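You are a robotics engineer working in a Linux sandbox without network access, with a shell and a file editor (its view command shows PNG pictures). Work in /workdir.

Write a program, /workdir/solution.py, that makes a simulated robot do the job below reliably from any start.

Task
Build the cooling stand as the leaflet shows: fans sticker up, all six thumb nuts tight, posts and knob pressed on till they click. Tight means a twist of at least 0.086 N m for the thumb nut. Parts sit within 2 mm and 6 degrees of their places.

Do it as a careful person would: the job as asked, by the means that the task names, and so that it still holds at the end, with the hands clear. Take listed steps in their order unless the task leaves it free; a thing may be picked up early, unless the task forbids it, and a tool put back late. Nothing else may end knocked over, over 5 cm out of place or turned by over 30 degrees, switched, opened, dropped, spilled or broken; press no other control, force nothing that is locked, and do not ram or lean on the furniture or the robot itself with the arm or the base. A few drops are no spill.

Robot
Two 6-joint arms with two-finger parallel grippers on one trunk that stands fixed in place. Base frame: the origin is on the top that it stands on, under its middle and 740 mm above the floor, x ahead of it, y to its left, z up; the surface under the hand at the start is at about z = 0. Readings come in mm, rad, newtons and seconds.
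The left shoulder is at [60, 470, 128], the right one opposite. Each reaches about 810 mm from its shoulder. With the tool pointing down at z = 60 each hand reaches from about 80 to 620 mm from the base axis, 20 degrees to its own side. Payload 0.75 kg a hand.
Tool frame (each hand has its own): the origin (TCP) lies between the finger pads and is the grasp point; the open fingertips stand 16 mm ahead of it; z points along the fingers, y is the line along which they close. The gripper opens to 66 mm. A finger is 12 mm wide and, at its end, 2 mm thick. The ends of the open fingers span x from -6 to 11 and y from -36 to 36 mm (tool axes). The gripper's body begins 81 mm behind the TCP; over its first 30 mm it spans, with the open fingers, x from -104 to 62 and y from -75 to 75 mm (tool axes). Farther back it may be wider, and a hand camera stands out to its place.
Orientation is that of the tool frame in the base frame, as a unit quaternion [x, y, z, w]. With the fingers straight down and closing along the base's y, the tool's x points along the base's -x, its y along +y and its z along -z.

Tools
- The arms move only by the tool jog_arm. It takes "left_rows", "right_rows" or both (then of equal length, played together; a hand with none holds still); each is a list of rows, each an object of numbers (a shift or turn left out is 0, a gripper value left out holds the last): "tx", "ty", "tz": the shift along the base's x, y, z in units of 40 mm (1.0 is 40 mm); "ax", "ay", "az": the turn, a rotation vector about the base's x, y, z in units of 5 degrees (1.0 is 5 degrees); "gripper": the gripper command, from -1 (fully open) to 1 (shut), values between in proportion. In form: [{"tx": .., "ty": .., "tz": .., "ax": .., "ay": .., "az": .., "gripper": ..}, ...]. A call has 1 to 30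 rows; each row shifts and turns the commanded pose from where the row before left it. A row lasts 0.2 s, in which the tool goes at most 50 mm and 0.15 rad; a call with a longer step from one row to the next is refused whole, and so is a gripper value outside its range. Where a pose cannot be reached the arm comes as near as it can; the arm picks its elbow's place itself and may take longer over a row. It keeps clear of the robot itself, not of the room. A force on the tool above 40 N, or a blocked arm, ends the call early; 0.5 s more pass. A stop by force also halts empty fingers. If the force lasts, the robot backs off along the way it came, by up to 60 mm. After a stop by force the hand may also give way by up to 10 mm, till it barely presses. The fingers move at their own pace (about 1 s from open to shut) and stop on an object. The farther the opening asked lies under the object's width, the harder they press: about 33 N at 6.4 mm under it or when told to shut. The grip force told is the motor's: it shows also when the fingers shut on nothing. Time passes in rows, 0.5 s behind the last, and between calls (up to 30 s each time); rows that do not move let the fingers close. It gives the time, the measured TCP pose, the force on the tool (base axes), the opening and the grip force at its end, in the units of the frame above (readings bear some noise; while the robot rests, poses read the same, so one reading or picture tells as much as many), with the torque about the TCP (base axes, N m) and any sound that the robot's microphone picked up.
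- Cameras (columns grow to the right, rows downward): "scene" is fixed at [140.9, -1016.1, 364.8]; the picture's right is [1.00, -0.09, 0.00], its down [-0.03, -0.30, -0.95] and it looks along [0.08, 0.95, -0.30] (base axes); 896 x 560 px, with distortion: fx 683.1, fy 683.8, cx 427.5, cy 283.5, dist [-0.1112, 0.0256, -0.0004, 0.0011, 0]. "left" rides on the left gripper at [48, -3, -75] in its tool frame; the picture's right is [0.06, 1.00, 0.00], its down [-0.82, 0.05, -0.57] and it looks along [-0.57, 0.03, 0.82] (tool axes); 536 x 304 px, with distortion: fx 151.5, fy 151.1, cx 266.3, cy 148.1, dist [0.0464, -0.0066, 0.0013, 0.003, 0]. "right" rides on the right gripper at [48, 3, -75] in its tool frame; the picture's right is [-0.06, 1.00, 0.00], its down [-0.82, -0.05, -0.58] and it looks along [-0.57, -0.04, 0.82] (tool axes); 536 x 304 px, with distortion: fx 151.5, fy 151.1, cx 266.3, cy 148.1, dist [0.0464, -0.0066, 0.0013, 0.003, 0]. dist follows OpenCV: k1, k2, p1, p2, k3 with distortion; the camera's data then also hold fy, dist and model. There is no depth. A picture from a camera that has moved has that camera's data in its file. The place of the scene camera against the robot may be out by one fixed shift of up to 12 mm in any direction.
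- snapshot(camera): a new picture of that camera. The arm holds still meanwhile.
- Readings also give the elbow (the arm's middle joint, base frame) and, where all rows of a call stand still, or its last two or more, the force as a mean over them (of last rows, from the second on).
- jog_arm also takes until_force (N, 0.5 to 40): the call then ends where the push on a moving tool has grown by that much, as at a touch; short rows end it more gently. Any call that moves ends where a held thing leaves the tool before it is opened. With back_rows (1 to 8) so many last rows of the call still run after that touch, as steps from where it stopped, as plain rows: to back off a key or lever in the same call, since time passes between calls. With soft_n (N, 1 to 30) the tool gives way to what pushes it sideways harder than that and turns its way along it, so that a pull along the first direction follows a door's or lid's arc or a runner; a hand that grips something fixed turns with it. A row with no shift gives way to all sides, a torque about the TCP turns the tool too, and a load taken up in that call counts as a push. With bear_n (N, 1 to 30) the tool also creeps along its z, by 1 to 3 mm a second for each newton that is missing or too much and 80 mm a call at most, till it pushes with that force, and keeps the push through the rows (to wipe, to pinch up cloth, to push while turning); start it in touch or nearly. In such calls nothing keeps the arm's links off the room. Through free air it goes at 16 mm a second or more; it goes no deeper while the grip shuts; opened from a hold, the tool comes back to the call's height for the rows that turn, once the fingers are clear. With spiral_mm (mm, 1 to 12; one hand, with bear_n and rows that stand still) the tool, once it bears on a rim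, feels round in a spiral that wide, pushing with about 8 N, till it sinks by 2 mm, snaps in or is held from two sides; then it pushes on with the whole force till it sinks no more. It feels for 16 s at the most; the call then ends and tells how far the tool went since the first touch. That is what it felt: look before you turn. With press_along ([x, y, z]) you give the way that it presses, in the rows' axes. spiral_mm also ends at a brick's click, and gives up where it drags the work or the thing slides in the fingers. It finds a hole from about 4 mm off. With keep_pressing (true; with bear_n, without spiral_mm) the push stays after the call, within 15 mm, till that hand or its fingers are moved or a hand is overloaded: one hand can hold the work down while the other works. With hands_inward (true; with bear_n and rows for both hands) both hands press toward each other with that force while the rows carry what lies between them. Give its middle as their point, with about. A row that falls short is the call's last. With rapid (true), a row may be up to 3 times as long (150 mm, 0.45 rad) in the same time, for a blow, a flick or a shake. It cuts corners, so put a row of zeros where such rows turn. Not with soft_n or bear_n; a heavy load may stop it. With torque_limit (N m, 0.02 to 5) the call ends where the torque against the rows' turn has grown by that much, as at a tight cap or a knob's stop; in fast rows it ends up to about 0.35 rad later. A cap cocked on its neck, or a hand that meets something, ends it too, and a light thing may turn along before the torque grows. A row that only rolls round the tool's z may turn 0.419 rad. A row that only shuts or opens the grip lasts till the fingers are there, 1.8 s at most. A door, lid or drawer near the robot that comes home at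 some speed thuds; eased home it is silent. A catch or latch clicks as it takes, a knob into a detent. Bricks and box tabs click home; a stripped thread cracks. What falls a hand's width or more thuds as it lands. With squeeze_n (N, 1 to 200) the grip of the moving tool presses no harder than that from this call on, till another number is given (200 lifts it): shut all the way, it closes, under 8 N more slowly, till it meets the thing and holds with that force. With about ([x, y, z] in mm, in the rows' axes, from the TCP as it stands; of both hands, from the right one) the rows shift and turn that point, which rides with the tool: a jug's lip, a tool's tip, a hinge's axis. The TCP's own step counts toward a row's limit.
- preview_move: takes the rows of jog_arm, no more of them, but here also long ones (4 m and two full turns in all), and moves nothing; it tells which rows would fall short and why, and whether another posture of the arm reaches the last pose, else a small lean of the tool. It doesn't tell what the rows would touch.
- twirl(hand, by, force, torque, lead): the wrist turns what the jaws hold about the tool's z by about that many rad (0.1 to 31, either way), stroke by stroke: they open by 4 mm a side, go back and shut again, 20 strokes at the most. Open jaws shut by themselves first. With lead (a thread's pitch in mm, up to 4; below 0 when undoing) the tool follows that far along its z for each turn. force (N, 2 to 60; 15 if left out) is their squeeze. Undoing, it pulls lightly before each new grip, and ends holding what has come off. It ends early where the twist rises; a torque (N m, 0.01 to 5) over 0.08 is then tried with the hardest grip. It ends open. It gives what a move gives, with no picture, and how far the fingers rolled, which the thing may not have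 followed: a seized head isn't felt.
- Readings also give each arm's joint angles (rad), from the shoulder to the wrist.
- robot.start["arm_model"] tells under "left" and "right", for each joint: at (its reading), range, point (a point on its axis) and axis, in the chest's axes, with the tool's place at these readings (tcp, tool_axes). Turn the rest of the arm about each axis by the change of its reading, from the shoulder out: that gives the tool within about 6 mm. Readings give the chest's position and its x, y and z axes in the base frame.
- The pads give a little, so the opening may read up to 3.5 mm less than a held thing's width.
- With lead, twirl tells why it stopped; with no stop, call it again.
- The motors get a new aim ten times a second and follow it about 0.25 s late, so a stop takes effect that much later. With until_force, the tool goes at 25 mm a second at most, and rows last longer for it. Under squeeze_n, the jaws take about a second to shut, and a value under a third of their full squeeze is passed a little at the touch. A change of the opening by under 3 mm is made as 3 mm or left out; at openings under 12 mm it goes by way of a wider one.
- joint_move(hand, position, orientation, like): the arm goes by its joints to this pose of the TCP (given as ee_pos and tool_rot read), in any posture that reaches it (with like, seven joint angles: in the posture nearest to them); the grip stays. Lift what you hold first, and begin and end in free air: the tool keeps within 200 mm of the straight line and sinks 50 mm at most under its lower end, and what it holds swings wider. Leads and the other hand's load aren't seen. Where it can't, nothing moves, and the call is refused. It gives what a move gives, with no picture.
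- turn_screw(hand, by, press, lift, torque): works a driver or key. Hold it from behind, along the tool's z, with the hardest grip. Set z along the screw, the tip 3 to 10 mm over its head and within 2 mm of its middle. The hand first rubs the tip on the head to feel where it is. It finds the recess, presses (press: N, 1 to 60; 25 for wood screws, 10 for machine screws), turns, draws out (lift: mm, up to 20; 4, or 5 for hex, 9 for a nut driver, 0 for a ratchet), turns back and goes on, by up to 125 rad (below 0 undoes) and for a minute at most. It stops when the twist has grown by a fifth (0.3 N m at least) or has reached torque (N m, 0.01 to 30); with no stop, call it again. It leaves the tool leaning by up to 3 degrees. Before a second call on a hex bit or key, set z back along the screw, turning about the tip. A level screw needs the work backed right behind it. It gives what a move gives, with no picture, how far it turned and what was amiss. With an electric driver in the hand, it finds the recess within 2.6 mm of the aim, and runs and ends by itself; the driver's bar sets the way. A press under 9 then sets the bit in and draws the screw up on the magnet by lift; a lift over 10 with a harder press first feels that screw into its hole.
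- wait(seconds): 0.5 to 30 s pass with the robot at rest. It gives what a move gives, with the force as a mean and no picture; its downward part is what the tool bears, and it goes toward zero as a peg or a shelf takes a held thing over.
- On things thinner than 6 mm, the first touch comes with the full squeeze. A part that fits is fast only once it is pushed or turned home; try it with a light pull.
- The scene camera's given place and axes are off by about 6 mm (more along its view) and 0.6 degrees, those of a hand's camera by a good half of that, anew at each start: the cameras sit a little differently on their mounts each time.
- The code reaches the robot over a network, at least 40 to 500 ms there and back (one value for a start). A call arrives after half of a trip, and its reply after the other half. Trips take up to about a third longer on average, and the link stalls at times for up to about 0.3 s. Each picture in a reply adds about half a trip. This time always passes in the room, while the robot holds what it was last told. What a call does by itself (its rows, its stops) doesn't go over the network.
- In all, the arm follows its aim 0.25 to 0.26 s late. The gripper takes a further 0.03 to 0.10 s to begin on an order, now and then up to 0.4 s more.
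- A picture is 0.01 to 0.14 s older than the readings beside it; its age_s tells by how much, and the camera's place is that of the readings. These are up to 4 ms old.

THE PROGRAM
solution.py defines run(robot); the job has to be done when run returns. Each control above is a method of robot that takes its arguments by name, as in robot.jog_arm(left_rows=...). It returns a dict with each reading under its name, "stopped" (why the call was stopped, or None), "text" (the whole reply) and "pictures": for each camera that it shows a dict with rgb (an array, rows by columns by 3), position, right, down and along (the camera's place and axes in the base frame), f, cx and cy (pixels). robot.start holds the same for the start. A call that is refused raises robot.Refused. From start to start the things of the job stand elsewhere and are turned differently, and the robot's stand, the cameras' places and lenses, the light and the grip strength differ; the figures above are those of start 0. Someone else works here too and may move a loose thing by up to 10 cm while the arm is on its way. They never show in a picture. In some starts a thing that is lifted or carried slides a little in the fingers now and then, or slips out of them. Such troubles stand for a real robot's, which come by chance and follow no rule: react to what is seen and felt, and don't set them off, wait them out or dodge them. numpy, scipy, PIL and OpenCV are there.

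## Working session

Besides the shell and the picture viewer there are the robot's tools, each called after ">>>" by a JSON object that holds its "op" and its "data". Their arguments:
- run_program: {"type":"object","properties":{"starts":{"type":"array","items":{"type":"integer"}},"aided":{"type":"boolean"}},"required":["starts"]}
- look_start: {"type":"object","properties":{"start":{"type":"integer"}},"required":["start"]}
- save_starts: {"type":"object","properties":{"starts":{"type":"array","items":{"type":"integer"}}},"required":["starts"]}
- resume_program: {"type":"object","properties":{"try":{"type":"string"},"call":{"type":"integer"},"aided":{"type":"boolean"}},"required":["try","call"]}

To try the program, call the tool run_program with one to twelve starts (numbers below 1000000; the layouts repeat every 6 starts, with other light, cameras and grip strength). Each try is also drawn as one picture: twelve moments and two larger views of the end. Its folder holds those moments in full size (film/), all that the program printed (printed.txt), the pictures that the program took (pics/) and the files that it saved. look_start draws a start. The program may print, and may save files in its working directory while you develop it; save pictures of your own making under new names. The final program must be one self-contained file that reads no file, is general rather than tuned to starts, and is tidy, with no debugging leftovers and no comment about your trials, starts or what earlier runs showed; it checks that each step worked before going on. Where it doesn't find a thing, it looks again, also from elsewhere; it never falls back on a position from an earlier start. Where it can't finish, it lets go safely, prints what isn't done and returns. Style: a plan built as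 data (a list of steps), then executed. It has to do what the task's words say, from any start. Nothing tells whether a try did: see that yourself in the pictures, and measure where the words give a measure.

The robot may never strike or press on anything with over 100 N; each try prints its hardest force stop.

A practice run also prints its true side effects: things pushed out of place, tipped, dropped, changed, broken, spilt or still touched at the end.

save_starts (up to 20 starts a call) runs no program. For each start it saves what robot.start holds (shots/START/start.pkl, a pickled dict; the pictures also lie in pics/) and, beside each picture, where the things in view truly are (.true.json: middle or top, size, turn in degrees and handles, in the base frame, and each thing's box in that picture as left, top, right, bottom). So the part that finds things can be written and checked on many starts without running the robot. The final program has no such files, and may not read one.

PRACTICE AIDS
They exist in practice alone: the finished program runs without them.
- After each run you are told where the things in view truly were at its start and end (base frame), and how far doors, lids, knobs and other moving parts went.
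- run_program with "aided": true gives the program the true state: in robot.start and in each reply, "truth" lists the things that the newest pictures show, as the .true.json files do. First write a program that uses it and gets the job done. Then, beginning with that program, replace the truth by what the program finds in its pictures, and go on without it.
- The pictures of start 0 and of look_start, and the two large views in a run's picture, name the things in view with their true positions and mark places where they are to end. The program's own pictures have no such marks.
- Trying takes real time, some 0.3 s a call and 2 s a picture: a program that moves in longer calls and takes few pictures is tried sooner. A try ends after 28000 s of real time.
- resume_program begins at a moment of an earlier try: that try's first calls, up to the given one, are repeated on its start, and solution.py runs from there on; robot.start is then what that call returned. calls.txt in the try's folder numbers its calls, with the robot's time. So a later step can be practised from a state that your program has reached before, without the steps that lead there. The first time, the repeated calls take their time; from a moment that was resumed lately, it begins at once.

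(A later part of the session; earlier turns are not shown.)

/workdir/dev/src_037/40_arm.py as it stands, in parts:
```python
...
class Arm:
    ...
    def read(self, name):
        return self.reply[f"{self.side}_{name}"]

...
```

>>> {"op": "run_program", "data": {"starts": [99,100,101,102,103,104,105,106,107,108,109,110]}}

```text
start 99: the program ran to its end; ended at 2980 s after 1633 calls; force stops 0; side effects: none; picture: runs/042_start99/film.png
truly, at the start (base frame, mm): cooling stand base middle [241.0, -199.0, 31.0], turned -90.0 degrees; dust filter middle [115.0, -49.0, 4.0], turned -105.0 degrees; white fan middle [110.0, -134.0, 8.0], turned -82.0 degrees; finger guard middle [179.0, -389.0, 11.0], turned -95.0 degrees; dust filter middle [203.0, 118.0, 4.0], turned -91.0 degrees; white fan middle [275.0, 5.0, 8.0], turned -96.0 degrees; finger guard middle [260.0, -395.0, 11.0], turned -95.0 degrees; dust filter middle [472.0, 73.0, 4.0], turned -76.0 degrees; white fan middle [387.0, -6.0, 8.0], turned -94.0 degrees; finger guard middle [342.0, -402.0, 11.0], turned -95.0 degrees; thumb nut middle [403.0, -90.0, 6.0], turned 92.0 degrees; thumb nut middle [345.0, -140.0, 6.0], turned 78.0 degrees; thumb nut middle [351.0, -187.0, 6.0], turned 97.0 degrees; thumb nut middle [347.0, -268.0, 6.0], turned 122.0 degrees; thumb nut middle [415.0, -300.0, 6.0], turned 104.0 degrees; thumb nut middle [395.0, -208.0, 6.0], turned 99.0 degrees
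truly, at the end (base frame, mm): cooling stand base middle [240.0, -200.0, 31.0], turned -90.0 degrees; dust filter middle [255.0, -124.0, 32.0], turned 0.0 degrees; white fan middle [254.0, -199.0, 43.0], turned -90.0 degrees; finger guard middle [254.0, -275.0, 52.0], turned -90.0 degrees; dust filter middle [255.0, -199.0, 32.0], turned -180.0 degrees; white fan middle [255.0, -125.0, 43.0], turned -90.0 degrees; finger guard middle [254.0, -200.0, 52.0], turned 0.0 degrees; dust filter middle [255.0, -275.0, 32.0], turned 90.0 degrees; white fan middle [255.0, -274.0, 43.0], turned -180.0 degrees; finger guard middle [254.0, -125.0, 52.0], turned 0.0 degrees; thumb nut middle [275.0, -145.0, 60.0], turned 47.0 degrees; thumb nut middle [275.0, -295.0, 60.0], turned 58.0 degrees; thumb nut middle [235.0, -180.0, 60.0], turned 69.0 degrees; thumb nut middle [235.0, -105.0, 60.0], turned 133.0 degrees; thumb nut middle [235.0, -255.0, 60.0], turned 93.0 degrees; thumb nut middle [275.0, -220.0, 60.0], turned 82.0 degrees
parking the arms: the left elbow does not bend
finger guard 3: the finger guard is not where it was
post 4: the post does not go over its pin
The cooling stand is built.

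start 100: the program ran to its end; ended at 3467 s after 1720 calls; force stops 0; side effects: none; picture: runs/042_start100/film.png
truly, at the start (base frame, mm): cooling stand base middle [248.0, -216.0, 31.0], turned -105.0 degrees; dust filter middle [151.0, 81.0, 4.0], turned -91.0 degrees; white fan middle [202.0, -13.0, 8.0], turned -84.0 degrees; finger guard middle [222.0, -420.0, 11.0], turned -94.0 degrees; dust filter middle [297.0, 93.0, 4.0], turned -77.0 degrees; white fan middle [279.0, 3.0, 8.0], turned -103.0 degrees; finger guard middle [304.0, -425.0, 11.0], turned -94.0 degrees; dust filter middle [435.0, 99.0, 4.0], turned -89.0 degrees; white fan middle [412.0, 1.0, 8.0], turned -78.0 degrees; finger guard middle [386.0, -431.0, 11.0], turned -94.0 degrees; thumb nut middle [434.0, -220.0, 6.0], turned 65.0 degrees; thumb nut middle [386.0, -138.0, 6.0], turned 104.0 degrees; thumb nut middle [388.0, -203.0, 6.0], turned 91.0 degrees; thumb nut middle [422.0, -281.0, 6.0], turned 82.0 degrees; thumb nut middle [386.0, -289.0, 6.0], turned 92.0 degrees; thumb nut middle [419.0, -331.0, 6.0], turned 111.0 degrees
truly, at the end (base frame, mm): cooling stand base middle [245.0, -217.0, 31.0], turned -105.0 degrees; dust filter middle [280.0, -148.0, 32.0], turned -106.0 degrees; white fan middle [259.0, -220.0, 43.0], turned -105.0 degrees; finger guard middle [240.0, -293.0, 52.0], turned -15.0 degrees; dust filter middle [260.0, -221.0, 32.0], turned -105.0 degrees; white fan middle [280.0, -148.0, 43.0], turned -16.0 degrees; finger guard middle [279.0, -148.0, 52.0], turned -16.0 degrees; dust filter middle [240.0, -292.0, 32.0], turned -105.0 degrees; white fan middle [239.0, -292.0, 43.0], turned 75.0 degrees; finger guard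 middle [260.0, -221.0, 52.0], turned -16.0 degrees; thumb nut middle [266.0, -124.0, 60.0], turned 41.0 degrees; thumb nut middle [226.0, -268.0, 60.0], turned 30.0 degrees; thumb nut middle [254.0, -317.0, 60.0], turned 71.0 degrees; thumb nut middle [246.0, -196.0, 60.0], turned 11.0 degrees; thumb nut middle [294.0, -173.0, 60.0], turned 39.0 degrees; thumb nut middle [274.0, -245.0, 60.0], turned 88.0 degrees
fan 3: something is in the right hand's way
finger guard 1: the right arm stopped: stopped in row 5 (right hand): the held thing left the tool; the commanded pose is now the measured one
finger guard 1: the right arm stopped: stopped in row 9 (right hand): the held thing left the tool; the commanded pose is now the measured one
thumb nut 1: the thumb nut is not where it was
post 4: the base is not where it was
The cooling stand is built.

start 101: the program ran to its end; ended at 3017 s after 1534 calls; force stops 0; side effects: none; picture: runs/042_start101/film.png
truly, at the start (base frame, mm): cooling stand base middle [224.0, -209.0, 31.0], turned -68.0 degrees; dust filter middle [226.0, 123.0, 4.0], turned -82.0 degrees; white fan middle [145.0, 2.0, 8.0], turned -95.0 degrees; finger guard middle [261.0, -418.0, 11.0], turned -90.0 degrees; dust filter middle [296.0, 97.0, 4.0], turned -87.0 degrees; white fan middle [313.0, -8.0, 8.0], turned -90.0 degrees; finger guard middle [343.0, -418.0, 11.0], turned -90.0 degrees; dust filter middle [382.0, 123.0, 4.0], turned -77.0 degrees; white fan middle [429.0, 4.0, 8.0], turned -90.0 degrees; finger guard middle [425.0, -418.0, 11.0], turned -90.0 degrees; thumb nut middle [400.0, -47.0, 6.0], turned 59.0 degrees; thumb nut middle [425.0, -213.0, 6.0], turned 72.0 degrees; thumb nut middle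 [377.0, -118.0, 6.0], turned 103.0 degrees; thumb nut middle [371.0, -240.0, 6.0], turned 125.0 degrees; thumb nut middle [402.0, -284.0, 6.0], turned 84.0 degrees; thumb nut middle [427.0, -353.0, 6.0], turned 55.0 degrees
truly, at the end (base frame, mm): cooling stand base middle [219.0, -213.0, 31.0], turned -68.0 degrees; dust filter middle [233.0, -206.0, 32.0], turned -157.0 degrees; white fan middle [204.0, -137.0, 43.0], turned -157.0 degrees; finger guard middle [233.0, -207.0, 52.0], turned -67.0 degrees; dust filter middle [205.0, -137.0, 32.0], turned 22.0 degrees; white fan middle [233.0, -207.0, 43.0], turned -157.0 degrees; finger guard middle [204.0, -138.0, 52.0], turned -67.0 degrees; dust filter middle [261.0, -276.0, 32.0], turned -158.0 degrees; white fan middle [262.0, -276.0, 43.0], turned -68.0 degrees; finger guard middle [262.0, -276.0, 52.0], turned -68.0 degrees; thumb nut middle [178.0, -127.0, 60.0], turned 45.0 degrees; thumb nut middle [231.0, -148.0, 60.0], turned 30.0 degrees; thumb nut middle [259.0, -218.0, 60.0], turned 96.0 degrees; thumb nut middle [236.0, -265.0, 60.0], turned 97.0 degrees; thumb nut middle [207.0, -196.0, 60.0], turned 106.0 degrees; thumb nut middle [288.0, -287.0, 60.0], turned 23.0 degrees
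dust filter 1: the dust filter is not where it was
The cooling stand is built.

start 102: the program ran to its end; ended at 3643 s after 1767 calls; force stops 0; side effects: none; picture: runs/042_start102/film.png
truly, at the start (base frame, mm): cooling stand base middle [274.0, -206.0, 31.0], turned -85.0 degrees; dust filter middle [198.0, 60.0, 4.0], turned -81.0 degrees; white fan middle [104.0, -21.0, 8.0], turned -71.0 degrees; finger guard middle [268.0, -420.0, 11.0], turned -84.0 degrees; dust filter middle [309.0, 107.0, 4.0], turned -69.0 degrees; white fan middle [280.0, 4.0, 8.0], turned -89.0 degrees; finger guard middle [349.0, -411.0, 11.0], turned -84.0 degrees; dust filter middle [406.0, 96.0, 4.0], turned -80.0 degrees; white fan middle [421.0, -31.0, 8.0], turned -92.0 degrees; finger guard middle [431.0, -402.0, 11.0], turned -84.0 degrees; thumb nut middle [419.0, -179.0, 6.0], turned 127.0 degrees; thumb nut middle [399.0, -93.0, 6.0], turned 96.0 degrees; thumb nut middle [384.0, -168.0, 6.0], turned 99.0 degrees; thumb nut middle [405.0, -246.0, 6.0], turned 80.0 degrees; thumb nut middle [447.0, -247.0, 6.0], turned 80.0 degrees; thumb nut middle [422.0, -313.0, 6.0], turned 66.0 degrees
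truly, at the end (base frame, mm): cooling stand base middle [273.0, -206.0, 31.0], turned -84.0 degrees; dust filter middle [281.0, -130.0, 32.0], turned -174.0 degrees; white fan middle [296.0, -280.0, 43.0], turned -84.0 degrees; finger guard middle [288.0, -205.0, 52.0], turned -85.0 degrees; dust filter middle [288.0, -205.0, 32.0], turned -174.0 degrees; white fan middle [288.0, -205.0, 43.0], turned -175.0 degrees; finger guard middle [280.0, -130.0, 52.0], turned 6.0 degrees; dust filter middle [296.0, -280.0, 32.0], turned -174.0 degrees; white fan middle [280.0, -131.0, 43.0], turned -85.0 degrees; finger guard middle [295.0, -280.0, 52.0], turned -84.0 degrees; thumb nut middle [274.0, -262.0, 60.0], turned 109.0 degrees; thumb nut middle [259.0, -112.0, 60.0], turned 65.0 degrees; thumb nut middle [310.0, -223.0, 60.0], turned 90.0 degrees; thumb nut middle [302.0, -148.0, 60.0], turned 85.0 degrees; thumb nut middle [317.0, -297.0, 60.0], turned -46.0 degrees; thumb nut middle [266.0, -187.0, 60.0], turned 28.0 degrees
The cooling stand is built.

start 103: the program ran to its end; ended at 3016 s after 1562 calls; force stops 0; side effects: none; picture: runs/042_start103/film.png
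truly, at the start (base frame, mm): cooling stand base middle [258.0, -204.0, 31.0], turned -87.0 degrees; dust filter middle [95.0, -29.0, 4.0], turned -55.0 degrees; white fan middle [179.0, -5.0, 8.0], turned -99.0 degrees; finger guard middle [269.0, -416.0, 11.0], turned -96.0 degrees; dust filter middle [212.0, 108.0, 4.0], turned -75.0 degrees; white fan middle [256.0, -3.0, 8.0], turned -76.0 degrees; finger guard middle [351.0, -425.0, 11.0], turned -96.0 degrees; dust filter middle [308.0, 114.0, 4.0], turned -89.0 degrees; white fan middle [414.0, -20.0, 8.0], turned -74.0 degrees; finger guard middle [432.0, -434.0, 11.0], turned -96.0 degrees; thumb nut middle [312.0, 1.0, 6.0], turned 90.0 degrees; thumb nut middle [434.0, -184.0, 6.0], turned 111.0 degrees; thumb nut middle [367.0, -115.0, 6.0], turned 115.0 degrees; thumb nut middle [431.0, -243.0, 6.0], turned 63.0 degrees; thumb nut middle [377.0, -239.0, 6.0], turned 102.0 degrees; thumb nut middle [393.0, -282.0, 6.0], turned 78.0 degrees
truly, at the end (base frame, mm): cooling stand base middle [256.0, -205.0, 31.0], turned -86.0 degrees; dust filter middle [265.0, -129.0, 32.0], turned 4.0 degrees; white fan middle [271.0, -204.0, 43.0], turned -86.0 degrees; finger guard middle [266.0, -129.0, 52.0], turned 4.0 degrees; dust filter middle [271.0, -204.0, 32.0], turned -86.0 degrees; white fan middle [276.0, -279.0, 43.0], turned -176.0 degrees; finger guard middle [271.0, -204.0, 52.0], turned 4.0 degrees; dust filter middle [276.0, -279.0, 32.0], turned -176.0 degrees; white fan middle [266.0, -129.0, 43.0], turned 4.0 degrees; finger guard middle [276.0, -278.0, 52.0], turned -86.0 degrees; thumb nut middle [293.0, -222.0, 60.0], turned 61.0 degrees; thumb nut middle [255.0, -260.0, 60.0],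 turned 87.0 degrees; thumb nut middle [245.0, -110.0, 60.0], turned 91.0 degrees; thumb nut middle [298.0, -297.0, 60.0], turned 3.0 degrees; thumb nut middle [287.0, -147.0, 60.0], turned 67.0 degrees; thumb nut middle [250.0, -185.0, 60.0], turned 27.0 degrees
The cooling stand is built.

start 104: the program ran to its end; ended at 2628 s after 1466 calls; force stops 0; side effects: none; picture: runs/042_start104/film.png
truly, at the start (base frame, mm): cooling stand base middle [224.0, -214.0, 31.0], turned -114.0 degrees; dust filter middle [226.0, 117.0, 4.0], turned -113.0 degrees; white fan middle [169.0, -1.0, 8.0], turned -70.0 degrees; finger guard middle [251.0, -436.0, 11.0], turned -89.0 degrees; dust filter middle [306.0, 90.0, 4.0], turned -90.0 degrees; white fan middle [280.0, -3.0, 8.0], turned -110.0 degrees; finger guard middle [333.0, -435.0, 11.0], turned -89.0 degrees; dust filter middle [398.0, 94.0, 4.0], turned -67.0 degrees; white fan middle [402.0, 0.0, 8.0], turned -80.0 degrees; finger guard middle [415.0, -434.0, 11.0], turned -89.0 degrees; thumb nut middle [435.0, -149.0, 6.0], turned 110.0 degrees; thumb nut middle [452.0, -238.0, 6.0], turned 88.0 degrees; thumb nut middle [390.0, -130.0, 6.0], turned 100.0 degrees; thumb nut middle [406.0, -192.0, 6.0], turned 102.0 degrees; thumb nut middle [403.0, -256.0, 6.0], turned 105.0 degrees; thumb nut middle [409.0, -315.0, 6.0], turned 128.0 degrees
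truly, at the end (base frame, mm): cooling stand base middle [222.0, -216.0, 31.0], turned -114.0 degrees; dust filter middle [265.0, -154.0, 32.0], turned 156.0 degrees; white fan middle [235.0, -222.0, 43.0], turned -114.0 degrees; finger guard middle [266.0, -154.0, 52.0], turned -25.0 degrees; dust filter middle [235.0, -223.0, 32.0], turned -114.0 degrees; white fan middle [265.0, -154.0, 43.0], turned -114.0 degrees; finger guard middle [235.0, -222.0, 52.0], turned -24.0 degrees; dust filter middle [204.0, -291.0, 32.0], turned -114.0 degrees; white fan middle [205.0, -291.0, 43.0], turned -24.0 degrees; finger guard middle [204.0, -291.0, 52.0], turned -25.0 degrees; thumb nut middle [215.0, -317.0, 60.0], turned -43.0 degrees; thumb nut middle [195.0, -265.0, 60.0], turned -45.0 degrees; thumb nut middle [256.0, -128.0, 60.0], turned 53.0 degrees; thumb nut middle [276.0, -181.0, 60.0], turned 68.0 degrees; thumb nut middle [225.0, -196.0, 60.0], turned 32.0 degrees; thumb nut middle [245.0, -249.0, 60.0], turned 40.0 degrees
fan 3: the fan is not where it was
The cooling stand is built.

start 105: the program ran to its end; ended at 3434 s after 1813 calls; force stops 0; side effects: none; picture: runs/042_start105/film.png
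truly, at the start (base frame, mm): cooling stand base middle [241.0, -199.0, 31.0], turned -90.0 degrees; dust filter middle [115.0, -49.0, 4.0], turned -105.0 degrees; white fan middle [110.0, -134.0, 8.0], turned -82.0 degrees; finger guard middle [179.0, -389.0, 11.0], turned -95.0 degrees; dust filter middle [203.0, 118.0, 4.0], turned -91.0 degrees; white fan middle [275.0, 5.0, 8.0], turned -96.0 degrees; finger guard middle [260.0, -395.0, 11.0], turned -95.0 degrees; dust filter middle [472.0, 73.0, 4.0], turned -76.0 degrees; white fan middle [387.0, -6.0, 8.0], turned -94.0 degrees; finger guard middle [342.0, -402.0, 11.0], turned -95.0 degrees; thumb nut middle [403.0, -90.0, 6.0], turned 92.0 degrees; thumb nut middle [345.0, -140.0, 6.0], turned 78.0 degrees; thumb nut middle [351.0, -187.0, 6.0], turned 97.0 degrees; thumb nut middle [347.0, -268.0, 6.0], turned 122.0 degrees; thumb nut middle [415.0, -300.0, 6.0], turned 104.0 degrees; thumb nut middle [395.0, -208.0, 6.0], turned 99.0 degrees
truly, at the end (base frame, mm): cooling stand base middle [236.0, -201.0, 31.0], turned -92.0 degrees; dust filter middle [253.0, -127.0, 32.0], turned -2.0 degrees; white fan middle [250.0, -202.0, 43.0], turned -92.0 degrees; finger guard middle [248.0, -277.0, 52.0], turned -91.0 degrees; dust filter middle [251.0, -202.0, 32.0], turned 179.0 degrees; white fan middle [253.0, -127.0, 43.0], turned -92.0 degrees; finger guard middle [251.0, -202.0, 52.0], turned -2.0 degrees; dust filter middle [249.0, -277.0, 32.0], turned 178.0 degrees; white fan middle [248.0, -277.0, 43.0], turned 178.0 degrees; finger guard middle [253.0, -127.0, 52.0], turned -2.0 degrees; thumb nut middle [234.0, -106.0, 60.0], turned 74.0 degrees; thumb nut middle [268.0, -297.0, 60.0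], turned 78.0 degrees; thumb nut middle [231.0, -181.0, 60.0], turned 75.0 degrees; thumb nut middle [229.0, -256.0, 60.0], turned 65.0 degrees; thumb nut middle [270.0, -222.0, 60.0], turned 97.0 degrees; thumb nut middle [272.0, -147.0, 60.0], turned 55.0 degrees
finger guard 3: the finger guard is not at its place
thumb nut 2: the thumb nut does not go over its pin
The cooling stand is built.

start 106: the program ran to its end; ended at 3402 s after 1704 calls; force stops 0; side effects: none; picture: runs/042_start106/film.png
truly, at the start (base frame, mm): cooling stand base middle [248.0, -216.0, 31.0], turned -105.0 degrees; dust filter middle [151.0, 81.0, 4.0], turned -91.0 degrees; white fan middle [202.0, -13.0, 8.0], turned -84.0 degrees; finger guard middle [222.0, -420.0, 11.0], turned -94.0 degrees; dust filter middle [297.0, 93.0, 4.0], turned -77.0 degrees; white fan middle [279.0, 3.0, 8.0], turned -103.0 degrees; finger guard middle [304.0, -425.0, 11.0], turned -94.0 degrees; dust filter middle [435.0, 99.0, 4.0], turned -89.0 degrees; white fan middle [412.0, 1.0, 8.0], turned -78.0 degrees; finger guard middle [386.0, -431.0, 11.0], turned -94.0 degrees; thumb nut middle [434.0, -220.0, 6.0], turned 65.0 degrees; thumb nut middle [386.0, -138.0, 6.0], turned 104.0 degrees; thumb nut middle [388.0, -203.0, 6.0], turned 91.0 degrees; thumb nut middle [422.0, -281.0, 6.0], turned 82.0 degrees; thumb nut middle [386.0, -289.0, 6.0], turned 92.0 degrees; thumb nut middle [419.0, -331.0, 6.0], turned 111.0 degrees
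truly, at the end (base frame, mm): cooling stand base middle [238.0, -223.0, 31.0], turned -106.0 degrees; dust filter middle [272.0, -155.0, 32.0], turned -106.0 degrees; white fan middle [252.0, -227.0, 43.0], turned -106.0 degrees; finger guard middle [231.0, -299.0, 52.0], turned -16.0 degrees; dust filter middle [252.0, -227.0, 32.0], turned -16.0 degrees; white fan middle [272.0, -155.0, 43.0], turned -16.0 degrees; finger guard middle [252.0, -227.0, 52.0], turned -16.0 degrees; dust filter middle [232.0, -298.0, 32.0], turned -16.0 degrees; white fan middle [232.0, -299.0, 43.0], turned -16.0 degrees; finger guard middle [272.0, -155.0, 52.0], turned -16.0 degrees; thumb nut middle [246.0, -323.0, 60.0], turned 45.0 degrees; thumb nut middle [287.0, -179.0, 60.0], turned 87.0 degrees; thumb nut middle [239.0, -202.0, 60.0], turned 34.0 degrees; thumb nut middle [218.0, -274.0, 60.0], turned 79.0 degrees; thumb nut middle [259.0, -130.0, 60.0], turned 86.0 degrees; thumb nut middle [266.0, -251.0, 60.0], turned 115.0 degrees
The cooling stand is built.

start 107: the program ran to its end; ended at 3406 s after 1663 calls; force stops 0; side effects: none; picture: runs/042_start107/film.png
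truly, at the start (base frame, mm): cooling stand base middle [224.0, -209.0, 31.0], turned -68.0 degrees; dust filter middle [226.0, 123.0, 4.0], turned -82.0 degrees; white fan middle [145.0, 2.0, 8.0], turned -95.0 degrees; finger guard middle [261.0, -418.0, 11.0], turned -90.0 degrees; dust filter middle [296.0, 97.0, 4.0], turned -87.0 degrees; white fan middle [313.0, -8.0, 8.0], turned -90.0 degrees; finger guard middle [343.0, -418.0, 11.0], turned -90.0 degrees; dust filter middle [382.0, 123.0, 4.0], turned -77.0 degrees; white fan middle [429.0, 4.0, 8.0], turned -90.0 degrees; finger guard middle [425.0, -418.0, 11.0], turned -90.0 degrees; thumb nut middle [400.0, -47.0, 6.0], turned 59.0 degrees; thumb nut middle [425.0, -213.0, 6.0], turned 72.0 degrees; thumb nut middle [377.0, -118.0, 6.0], turned 103.0 degrees; thumb nut middle [371.0, -240.0, 6.0], turned 125.0 degrees; thumb nut middle [402.0, -284.0, 6.0], turned 84.0 degrees; thumb nut middle [427.0, -353.0, 6.0], turned 55.0 degrees
truly, at the end (base frame, mm): cooling stand base middle [221.0, -212.0, 31.0], turned -68.0 degrees; dust filter middle [235.0, -205.0, 32.0], turned -158.0 degrees; white fan middle [208.0, -137.0, 43.0], turned -159.0 degrees; finger guard middle [235.0, -207.0, 52.0], turned -68.0 degrees; dust filter middle [207.0, -137.0, 32.0], turned 112.0 degrees; white fan middle [235.0, -207.0, 43.0], turned -158.0 degrees; finger guard middle [208.0, -136.0, 52.0], turned -69.0 degrees; dust filter middle [262.0, -276.0, 32.0], turned 112.0 degrees; white fan middle [263.0, -276.0, 43.0], turned 21.0 degrees; finger guard middle [263.0, -276.0, 52.0], turned -69.0 degrees; thumb nut middle [261.0, -217.0, 60.0], turned 11.0 degrees; thumb nut middle [289.0, -287.0, 60.0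], turned 8.0 degrees; thumb nut middle [237.0, -265.0, 60.0], turned 85.0 degrees; thumb nut middle [182.0, -125.0, 60.0], turned 123.0 degrees; thumb nut middle [234.0, -148.0, 60.0], turned 112.0 degrees; thumb nut middle [209.0, -195.0, 60.0], turned 52.0 degrees
The cooling stand is built.

start 108: the program ran to its end; ended at 2747 s after 1503 calls; force stops 0; side effects: none; picture: runs/042_start108/film.png
truly, at the start (base frame, mm): cooling stand base middle [274.0, -206.0, 31.0], turned -85.0 degrees; dust filter middle [198.0, 60.0, 4.0], turned -81.0 degrees; white fan middle [104.0, -21.0, 8.0], turned -71.0 degrees; finger guard middle [268.0, -420.0, 11.0], turned -84.0 degrees; dust filter middle [309.0, 107.0, 4.0], turned -69.0 degrees; white fan middle [280.0, 4.0, 8.0], turned -89.0 degrees; finger guard middle [349.0, -411.0, 11.0], turned -84.0 degrees; dust filter middle [406.0, 96.0, 4.0], turned -80.0 degrees; white fan middle [421.0, -31.0, 8.0], turned -92.0 degrees; finger guard middle [431.0, -402.0, 11.0], turned -84.0 degrees; thumb nut middle [419.0, -179.0, 6.0], turned 127.0 degrees; thumb nut middle [399.0, -93.0, 6.0], turned 96.0 degrees; thumb nut middle [384.0, -168.0, 6.0], turned 99.0 degrees; thumb nut middle [405.0, -246.0, 6.0], turned 80.0 degrees; thumb nut middle [447.0, -247.0, 6.0], turned 80.0 degrees; thumb nut middle [422.0, -313.0, 6.0], turned 66.0 degrees
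truly, at the end (base frame, mm): cooling stand base middle [272.0, -207.0, 31.0], turned -85.0 degrees; dust filter middle [280.0, -131.0, 32.0], turned 5.0 degrees; white fan middle [294.0, -280.0, 43.0], turned -85.0 degrees; finger guard middle [280.0, -131.0, 52.0], turned 5.0 degrees; dust filter middle [287.0, -205.0, 32.0], turned -175.0 degrees; white fan middle [279.0, -131.0, 43.0], turned -85.0 degrees; finger guard middle [286.0, -206.0, 52.0], turned -85.0 degrees; dust filter middle [294.0, -280.0, 32.0], turned -175.0 degrees; white fan middle [287.0, -206.0, 43.0], turned -175.0 degrees; finger guard middle [293.0, -281.0, 52.0], turned -85.0 degrees; thumb nut middle [309.0, -223.0, 60.0], turned 55.0 degrees; thumb nut middle [258.0, -113.0, 60.0], turned 79.0 degrees; thumb nut middle [265.0, -187.0, 60.0], turned 76.0 degrees; thumb nut middle [302.0, -149.0, 60.0], turned 81.0 degrees; thumb nut middle [316.0, -298.0, 60.0], turned -79.0 degrees; thumb nut middle [272.0, -262.0, 60.0], turned 61.0 degrees
thumb nut 6: the thumb nut is not where it was
The cooling stand is built.

start 109: the program ran to its end; ended at 3142 s after 1535 calls; force stops 0; side effects: none; picture: runs/042_start109/film.png
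truly, at the start (base frame, mm): cooling stand base middle [258.0, -204.0, 31.0], turned -87.0 degrees; dust filter middle [95.0, -29.0, 4.0], turned -55.0 degrees; white fan middle [179.0, -5.0, 8.0], turned -99.0 degrees; finger guard middle [269.0, -416.0, 11.0], turned -96.0 degrees; dust filter middle [212.0, 108.0, 4.0], turned -75.0 degrees; white fan middle [256.0, -3.0, 8.0], turned -76.0 degrees; finger guard middle [351.0, -425.0, 11.0], turned -96.0 degrees; dust filter middle [308.0, 114.0, 4.0], turned -89.0 degrees; white fan middle [414.0, -20.0, 8.0], turned -74.0 degrees; finger guard middle [432.0, -434.0, 11.0], turned -96.0 degrees; thumb nut middle [312.0, 1.0, 6.0], turned 90.0 degrees; thumb nut middle [434.0, -184.0, 6.0], turned 111.0 degrees; thumb nut middle [367.0, -115.0, 6.0], turned 115.0 degrees; thumb nut middle [431.0, -243.0, 6.0], turned 63.0 degrees; thumb nut middle [377.0, -239.0, 6.0], turned 102.0 degrees; thumb nut middle [393.0, -282.0, 6.0], turned 78.0 degrees
truly, at the end (base frame, mm): cooling stand base middle [254.0, -206.0, 31.0], turned -85.0 degrees; dust filter middle [263.0, -131.0, 32.0], turned 5.0 degrees; white fan middle [269.0, -206.0, 43.0], turned -85.0 degrees; finger guard middle [263.0, -130.0, 52.0], turned 4.0 degrees; dust filter middle [269.0, -205.0, 32.0], turned 5.0 degrees; white fan middle [276.0, -280.0, 43.0], turned -175.0 degrees; finger guard middle [269.0, -206.0, 52.0], turned 5.0 degrees; dust filter middle [275.0, -280.0, 32.0], turned -175.0 degrees; white fan middle [263.0, -131.0, 43.0], turned 5.0 degrees; finger guard middle [275.0, -280.0, 52.0], turned -85.0 degrees; thumb nut middle [297.0, -298.0, 60.0], turned 36.0 degrees; thumb nut middle [248.0, -187.0, 60.0], turned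 90.0 degrees; thumb nut middle [285.0, -149.0, 60.0], turned 101.0 degrees; thumb nut middle [291.0, -223.0, 60.0], turned 3.0 degrees; thumb nut middle [254.0, -262.0, 60.0], turned 114.0 degrees; thumb nut middle [241.0, -112.0, 60.0], turned 95.0 degrees
dust filter 2: the dust filter is not where it was
The cooling stand is built.

start 110: the program ran to its end; ended at 2913 s after 1618 calls; force stops 0; side effects: none; picture: runs/042_start110/film.png
truly, at the start (base frame, mm): cooling stand base middle [224.0, -214.0, 31.0], turned -114.0 degrees; dust filter middle [226.0, 117.0, 4.0], turned -113.0 degrees; white fan middle [169.0, -1.0, 8.0], turned -70.0 degrees; finger guard middle [251.0, -436.0, 11.0], turned -89.0 degrees; dust filter middle [306.0, 90.0, 4.0], turned -90.0 degrees; white fan middle [280.0, -3.0, 8.0], turned -110.0 degrees; finger guard middle [333.0, -435.0, 11.0], turned -89.0 degrees; dust filter middle [398.0, 94.0, 4.0], turned -67.0 degrees; white fan middle [402.0, 0.0, 8.0], turned -80.0 degrees; finger guard middle [415.0, -434.0, 11.0], turned -89.0 degrees; thumb nut middle [435.0, -149.0, 6.0], turned 110.0 degrees; thumb nut middle [452.0, -238.0, 6.0], turned 88.0 degrees; thumb nut middle [390.0, -130.0, 6.0], turned 100.0 degrees; thumb nut middle [406.0, -192.0, 6.0], turned 102.0 degrees; thumb nut middle [403.0, -256.0, 6.0], turned 105.0 degrees; thumb nut middle [409.0, -315.0, 6.0], turned 128.0 degrees
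truly, at the end (base frame, mm): cooling stand base middle [223.0, -216.0, 31.0], turned -114.0 degrees; dust filter middle [236.0, -221.0, 32.0], turned 156.0 degrees; white fan middle [236.0, -221.0, 43.0], turned -114.0 degrees; finger guard middle [267.0, -154.0, 52.0], turned -24.0 degrees; dust filter middle [267.0, -153.0, 32.0], turned 156.0 degrees; white fan middle [267.0, -154.0, 43.0], turned -114.0 degrees; finger guard middle [237.0, -222.0, 52.0], turned -24.0 degrees; dust filter middle [206.0, -290.0, 32.0], turned -114.0 degrees; white fan middle [206.0, -290.0, 43.0], turned -24.0 degrees; finger guard middle [206.0, -291.0, 52.0], turned -24.0 degrees; thumb nut middle [216.0, -317.0, 60.0], turned -71.0 degrees; thumb nut middle [196.0, -264.0, 60.0], turned -92.0 degrees; thumb nut middle [257.0, -127.0, 60.0], turned 94.0 degrees; thumb nut middle [277.0, -180.0, 60.0], turned 90.0 degrees; thumb nut middle [227.0, -195.0, 60.0], turned 82.0 degrees; thumb nut middle [247.0, -248.0, 60.0], turned 66.0 degrees
finger guard 2: the right arm stopped: stopped in row 16 (right hand): the held thing left the tool; the commanded pose is now the measured one
The cooling stand is built.
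```

```bash
cd /workdir
cat dev/a88.py; head -c 1500 dev/a89.py; echo; tail -n 22 dev/a89.py; ls runs/042_start99 runs/042_start99/film; python3 dev/a88.py 042
```

```text
import glob,sys,json
import numpy as np
from PIL import Image, ImageDraw
run=sys.argv[1]
ds=sorted(glob.glob(f'/workdir/runs/{run}_start*'))
tiles=[]
for d in ds:
    f=sorted(glob.glob(d+'/film/*.png'))[-1]
    im=Image.open(f).convert('RGB'); w,h=im.size
    c=json.load(open(d+'/pics/000_scene.json'))
    R=np.array([c['right'],c['down'],c['along']])
    P=np.array([[245+a,-208+b,z] for a in(-100,100) for b in(-170,170) for z in (0,75)])-c['position']
    L=P@R.T; uv=(L[:,:2]/L[:,2:]*c['f']+[c['cx'],c['cy']])*w/896
    m=(uv.max(0)+uv.min(0))/2; s=max(np.ptp(uv[:,0]),np.ptp(uv[:,1])*1.4)/2
    t=im.crop((int(m[0]-s),int(m[1]-s/1.4),int(m[0]+s),int(m[1]+s/1.4))).resize((400,286),Image.LANCZOS)
    ImageDraw.Draw(t).text((4,4),d.split('start')[-1],fill=(255,255,0))
    tiles.append(t)
S=Image.new('RGB',(1200,286*((len(tiles)+2)//3)))
for k,t in enumerate(tiles): S.paste(t,(400*(k%3),286*(k//3)))
S.save('/workdir/v/a.png')
import numpy as np
# true end poses of run 037: base x y turn | squares x y z turn (9) | nuts x y z (6)
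T={73:"256 -205 -87|271 -204 32 94,271 -204 43 -87,267 -129 52 3,267 -128 32 3,275 -278 43 -177,271 -204 52 3,275 -279 32 -177,267 -129 43 3,275 -279 52 -87|255 -260 60,250 -185 60,288 -148 60,292 -222 60,297 -297 60,246 -110 60",
88:"246 -216 -105|281 -148 32 -105,260 -220 43 -105,240 -293 52 -16,261 -221 32 -105,280 -149 43 -15,281 -148 52 -16,240 -293 32 -105,240 -293 43 -15,260 -221 52 -16|246 -196 60,274 -245 60,266 -124 60,254 -317 60,294 -173 60,227 -268 60",
89:"218 -215 -68|232 -210 32 -158,232 -209 43 -158,232 -210 52 -68,205 -140 32 -158,205 -139 43 -158,204 -140 52 -68,260 -279 32 112,259 -279 43 -68,259 -279 52 -69|206 -198 60,258 -220 60,234 -268 60,230 -151 60,178 -128 60,286 -290 60",
90:"268 -209 -83|274 -132 32 7,292 -282 43 -83,275 -133 52 7,283 -207 32 -173,274 -133 43 -83,283 -208 52 -83,292 -282 32 -173,283 -207 43 -173,292 -281 52 -83|305 -225 60,252 -115 60,261 -190 60,297 -150 60,314 -299 60,270 -264 60",
91:"256 -205 -86|265 -129 32 4,270 -205 43 -86,265 -130 52 4,271 -204 32 4,276 -279 43 -176,270 -205 52 4,275 -279 32 -86,265 -129 43 4,275 -279 52 -86|297 -297 60,249 -185 60,287 -148 60,292 -223 60,254 -260 60,244 -111 60",
92:"223 -215 -114|268 -152 32 156,237 -220 43 -114,267 -152 52 -24,237 -220 32 156,267 -152 43 -114,237 -221 52 -24,206 -289 32 156,206 -289 43 -24,206 -289 52 -24|217 -316 60,197 -263 60,227 -194 60,278 -178 60,257 -126 60,24
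import numpy as np
# true end poses of run 037: base x y turn | squares x y z turn (9) | nuts x y z (6)
T={73:"256 -205 -87|271 -204 32 94,271 -204 43 -87,267 -129 52 3,267 -128 32 3,275 -278 43 -177,271 -204 52 3,275 -279 32 -177,267 -129 43 3,275 -279 52 -87|255 -260 60,250 -185 60,288 -148 60,292 -222 60,297 -297 60,246 -110 60",
88:"246 -216 -105|281 -148 32 -105,260 -220 43 -105,240 -293 52 -16,261 -221 32 -105,280 -149 43 -15,281 -148 52 -16,240 -293 32 -105,240 -293 43 -15,260 -221 52 -16|246 -196 60,274 -245 60,266 -124 60,254 -317 60,294 -173 60,227 -268 60",
89:"218 -215 -68|232 -210 32 -158,232 -209 43 -158,232 -210 52 -68,205 -140 32 -158,205 -139 43 -158,204 -140 52 -68,260 -279 32 112,259 -279 43 -68,259 -279 52 -69|206 -198 60,258 -220 60,234 -268 60,230 -151 60,178 -128 60,286 -290 60",
90:"268 -209 -83|274 -132 32 7,292 -282 43 -83,275 -133 52 7,283 -207 32 -173,274 -133 43 -83,283 -208 52 -83,292 -282 32 -173,283 -207 43 -173,292 -281 52 -83|305 -225 60,252 -115 60,261 -190 60,297 -150 60,314 -299 60,270 -264 60",
91:"256 -205 -86|265 -129 32 4,270 -205 43 -86,265 -130 52 4,271 -204 32 4,276 -279 43 -176,270 -205 52 4,275 -279 32 -86,265 -129 43 4,275 -279 52 -86|297 -297 60,249 -185 60,287 -148 60,292 -223 60,254 -260 60,244 -111 60",
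92:"223 -215 -114|268 -152 32 156,237 -220 43 -114,267 -152 52 -24,237 -220 32 156,267 -152 43 -114,237 -221 52 -24,206 -289 32 156,206 -289 43 -24,206 -289 52 -24|217 -316 60,197 -263 60,227 -194 60,278 -178 60,257 -126 60,247 -247 60",
93:"241 -199 -90|256 -124 32 0,256 -199 43 -90,256 -275 52 -91,256 -199 32 180,256 -125 43 -90,256 -200 52 0,255 -275 32 90,256 -274 43 180,256 -125 52 -1|236 -104 60,236 -254 60,276 -295 60,236 -179 60,276 -220 60,276 -145 60",
94:"245 -218 -105|280 -149 32 -105,260 -222 43 -105,240 -294 52 -15,259 -222 32 -105,279 -149 43 -15,279 -149 52 -15,240 -294 32 165,240 -294 43 -15,259 -221 52 -15|255 -318 60,293 -174 60,246 -197 60,226 -269 60,265 -125 60,274 -246 60",
95:"218 -214 -67|232 -208 32 -157,202 -140 43 -157,232 -209 52 -67,203 -139 32 113,233 -208 43 -157,202 -140 52 -67,262 -278 32 -157,262 -277 43 -67,262 -277 52 -67|176 -129 60,235 -267 60,288 -288 60,229 -150 60,206 -198 60,258 -219 60",
96:"274 -206 -85|281 -130 32 -85,295 -280 43 -85,288 -205 52 -85,289 -205 32 -85,281 -130 43 -85,282 -130 52 5,295 -280 32 -175,288 -205 43 -175,295 -279 52 -85|317 -297 60,260 -112 60,274 -261 60,304 -148 60,267 -186 60,310 -223 60",
97:"256 -205 -87|266 -130 32 4,270 -205 43 -87,266 -130 52 3,271 -205 32 -177,275 -280 43 -177,270 -205 52 3,275 -279 32 -176,266 -130 43 3,275 -280 52 -87|245 -111 60,292 -223 60,287 -149 60,254 -261 60,296 -298 60,249 -186 60",
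98:"220 -219 -115|265 -158 32 155,233 -226 43 -115,265 -158 52 -25,234 -226 32 155,265 -157 43 -115,234 -225 52 -24,203 -294 32 155,203 -294 43 -25,203 -294 52 -25|213 -320 60,193 -267 60,255 -131 60,275 -184 60,224 -199 60,244 -252 60"}
for s,t in T.items():
    b,sq,nu=[np.array([r.split() for r in p.split(',')],float) for p in t.split('|')]
    b=b[0]; a=np.radians(b[2]); R=np.array([[np.cos(a),-np.sin(a)],[np.sin(a),np.cos(a)]])
    seats=np.array([(x,15,z) for x in(-75,0,75) for z in (32,43.5,52.5)]+[(x+k,15+k,60) for x in(-75,0,75) for k in(-20,20)])
    P=np.vstack([sq[:,:3],nu]); P[:,:2]=(P[:,:2]-b[:2])@R
    D=np.linalg.norm(P[:,None]-seats,axis=2)
    print(s,'each seat once',sorted(D.argmin(1))==list(range(15)),'worst mm %.1f'%D.min(1).max(),'worst deg',np.abs((sq[:,3]-b[2]+45)%90-45).max())
runs/042_start99:
calls.txt
film
film.png
pics
printed.txt
solution.py

runs/042_start99/film:
00_0s.png
01_82s.png
02_139s.png
03_294s.png
04_454s.png
05_777s.png
06_963s.png
07_1328s.png
08_1639s.png
09_2242s.png
10_2620s.png
11_2980s.png
```

View /workdir/v/a.png

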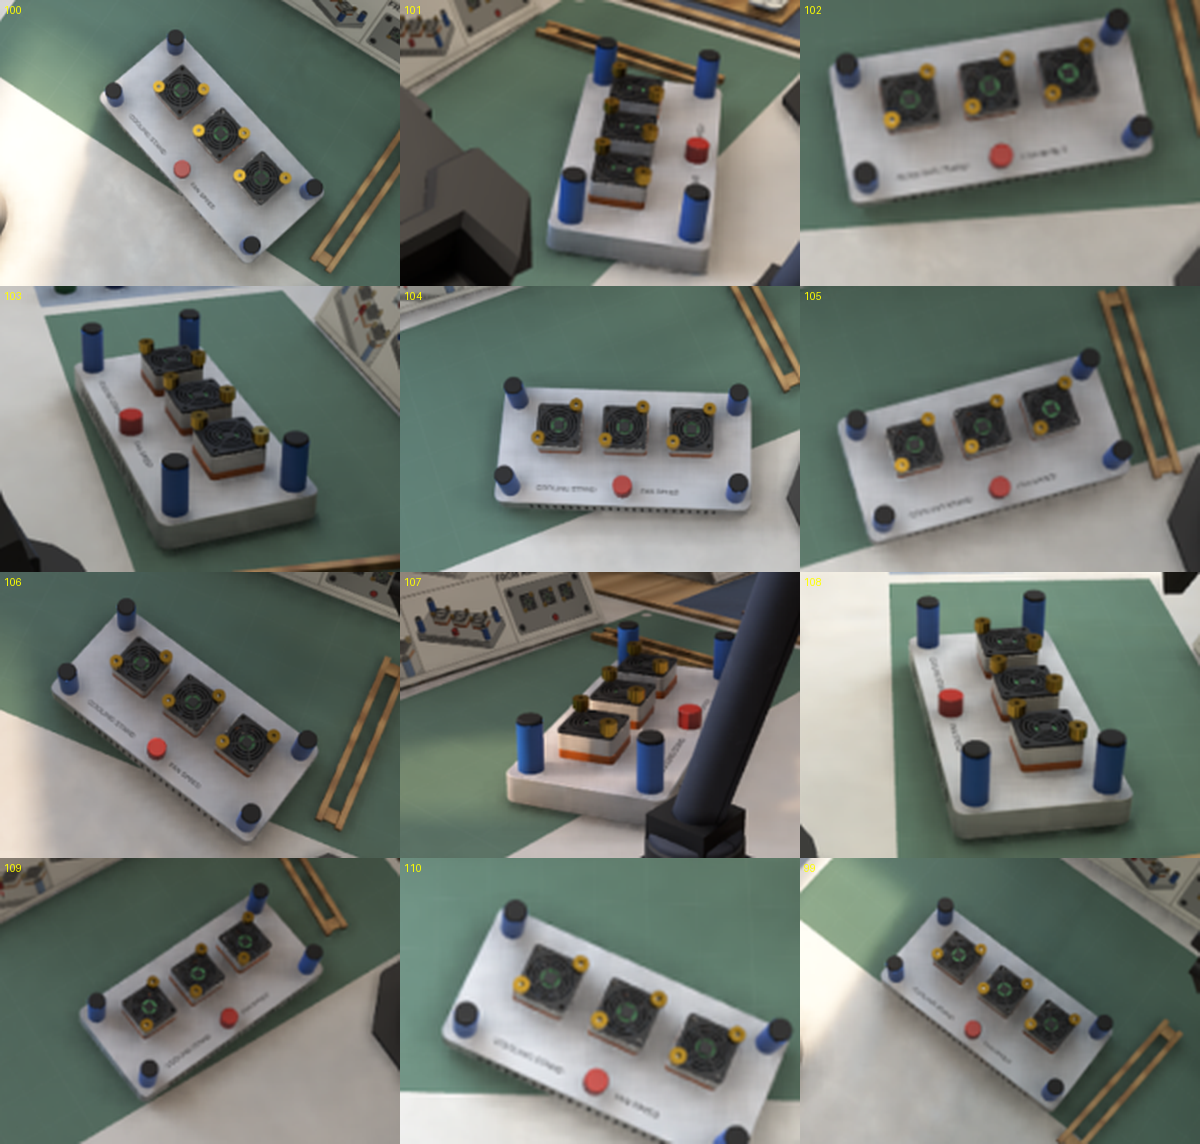

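```bash
cd /workdir/dev && python3 - <<'E'
src=open('a89.py').read()
tail=src[src.index('for s,t in T.items()'):]
T='''import numpy as np
T={99:"240 -200 -90|255 -124 32 0,254 -199 43 -90,254 -275 52 -90,255 -199 32 -180,255 -125 43 -90,254 -200 52 0,255 -275 32 90,255 -274 43 -180,254 -125 52 0|275 -145 60,275 -295 60,235 -180 60,235 -105 60,235 -255 60,275 -220 60",
100:"245 -217 -105|280 -148 32 -106,259 -220 43 -105,240 -293 52 -15,260 -221 32 -105,280 -148 43 -16,279 -148 52 -16,240 -292 32 -105,239 -292 43 75,260 -221 52 -16|266 -124 60,226 -268 60,254 -317 60,246 -196 60,294 -173 60,274 -245 60",
101:"219 -213 -68|233 -206 32 -157,204 -137 43 -157,233 -207 52 -67,205 -137 32 22,233 -207 43 -157,204 -138 52 -67,261 -276 32 -158,262 -276 43 -68,262 -276 52 -68|178 -127 60,231 -148 60,259 -218 60,236 -265 60,207 -196 60,288 -287 60",
102:"273 -206 -84|281 -130 32 -174,296 -280 43 -84,288 -205 52 -85,288 -205 32 -174,288 -205 43 -175,280 -130 52 6,296 -280 32 -174,280 -131 43 -85,295 -280 52 -84|274 -262 60,259 -112 60,310 -223 60,302 -148 60,317 -297 60,266 -187 60",
103:"256 -205 -86|265 -129 32 4,271 -204 43 -86,266 -129 52 4,271 -204 32 -86,276 -279 43 -176,271 -204 52 4,276 -279 32 -176,266 -129 43 4,276 -278 52 -86|293 -222 60,255 -260 60,245 -110 60,298 -297 60,287 -147 60,250 -185 60",
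104:"222 -216 -114|265 -154 32 156,235 -222 43 -114,266 -154 52 -25,235 -223 32 -114,265 -154 43 -114,235 -222 52 -24,204 -291 32 -114,205 -291 43 -24,204 -291 52 -25|215 -317 60,195 -265 60,256 -128 60,276 -181 60,225 -196 60,245 -249 60",
105:"236 -201 -92|253 -127 32 -2,250 -202 43 -92,248 -277 52 -91,251 -202 32 179,253 -127 43 -92,251 -202 52 -2,249 -277 32 178,248 -277 43 178,253 -127 52 -2|234 -106 60,268 -297 60,231 -181 60,229 -256 60,270 -222 60,272 -147 60",
106:"238 -223 -106|272 -155 32 -106,252 -227 43 -106,231 -299 52 -16,252 -227 32 -16,272 -155 43 -16,252 -227 52 -16,232 -298 32 -16,232 -299 43 -16,272 -155 52 -16|246 -323 60,287 -179 60,239 -202 60,218 -274 60,259 -130 60,266 -251 60",
107:"221 -212 -68|235 -205 32 -158,208 -137 43 -159,235 -207 52 -68,207 -137 32 112,235 -207 43 -158,208 -136 52 -69,262 -276 32 112,263 -276 43 21,263 -276 52 -69|261 -217 60,289 -287 60,237 -265 60,182 -125 60,234 -148 60,209 -195 60",
108:"272 -207 -85|280 -131 32 5,294 -280 43 -85,280 -131 52 5,287 -205 32 -175,279 -131 43 -85,286 -206 52 -85,294 -280 32 -175,287 -206 43 -175,293 -281 52 -85|309 -223 60,258 -113 60,265 -187 60,302 -149 60,316 -298 60,272 -262 60",
109:"254 -206 -85|263 -131 32 5,269 -206 43 -85,263 -130 52 4,269 -205 32 5,276 -280 43 -175,269 -206 52 5,275 -280 32 -175,263 -131 43 5,275 -280 52 -85|297 -298 60,248 -187 60,285 -149 60,291 -223 60,254 -262 60,241 -112 60",
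110:"223 -216 -114|236 -221 32 156,236 -221 43 -114,267 -154 52 -24,267 -153 32 156,267 -154 43 -114,237 -222 52 -24,206 -290 32 -114,206 -290 43 -24,206 -291 52 -24|216 -317 60,196 -264 60,257 -127 60,277 -180 60,227 -195 60,247 -248 60"}
'''
open('a98.py','w').write(T+tail)
E
python3 a98.py; cd ../runs; for s in 100 105 110 99; do echo "== $s"; grep -n -i -E "thud|crack|stopped|force on|blocked" 042_start$s/calls.txt | cut -c1-200 | grep -v -i "torque" | head -12; done; head -5 042_start100/calls.txt | cut -c1-300
```

```text
99 each seat once True worst mm 1.5 worst deg 0.0
100 each seat once True worst mm 1.8 worst deg 1.0
101 each seat once True worst mm 1.4 worst deg 1.0
102 each seat once True worst mm 1.3 worst deg 1.0
103 each seat once True worst mm 0.9 worst deg 0.0
104 each seat once True worst mm 1.4 worst deg 1.0
105 each seat once True worst mm 1.2 worst deg 1.0
106 each seat once True worst mm 1.3 worst deg 0.0
107 each seat once True worst mm 1.5 worst deg 1.0
108 each seat once True worst mm 1.5 worst deg 0.0
109 each seat once True worst mm 1.4 worst deg 1.0
110 each seat once True worst mm 1.4 worst deg 0.0
== 100
== 105
== 110
== 99
1 2.3 s joint_move
2 4.7 s jog_arm
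3 7.1 s jog_arm
4 10.8 s jog_arm
5 11.1 s snapshot
```

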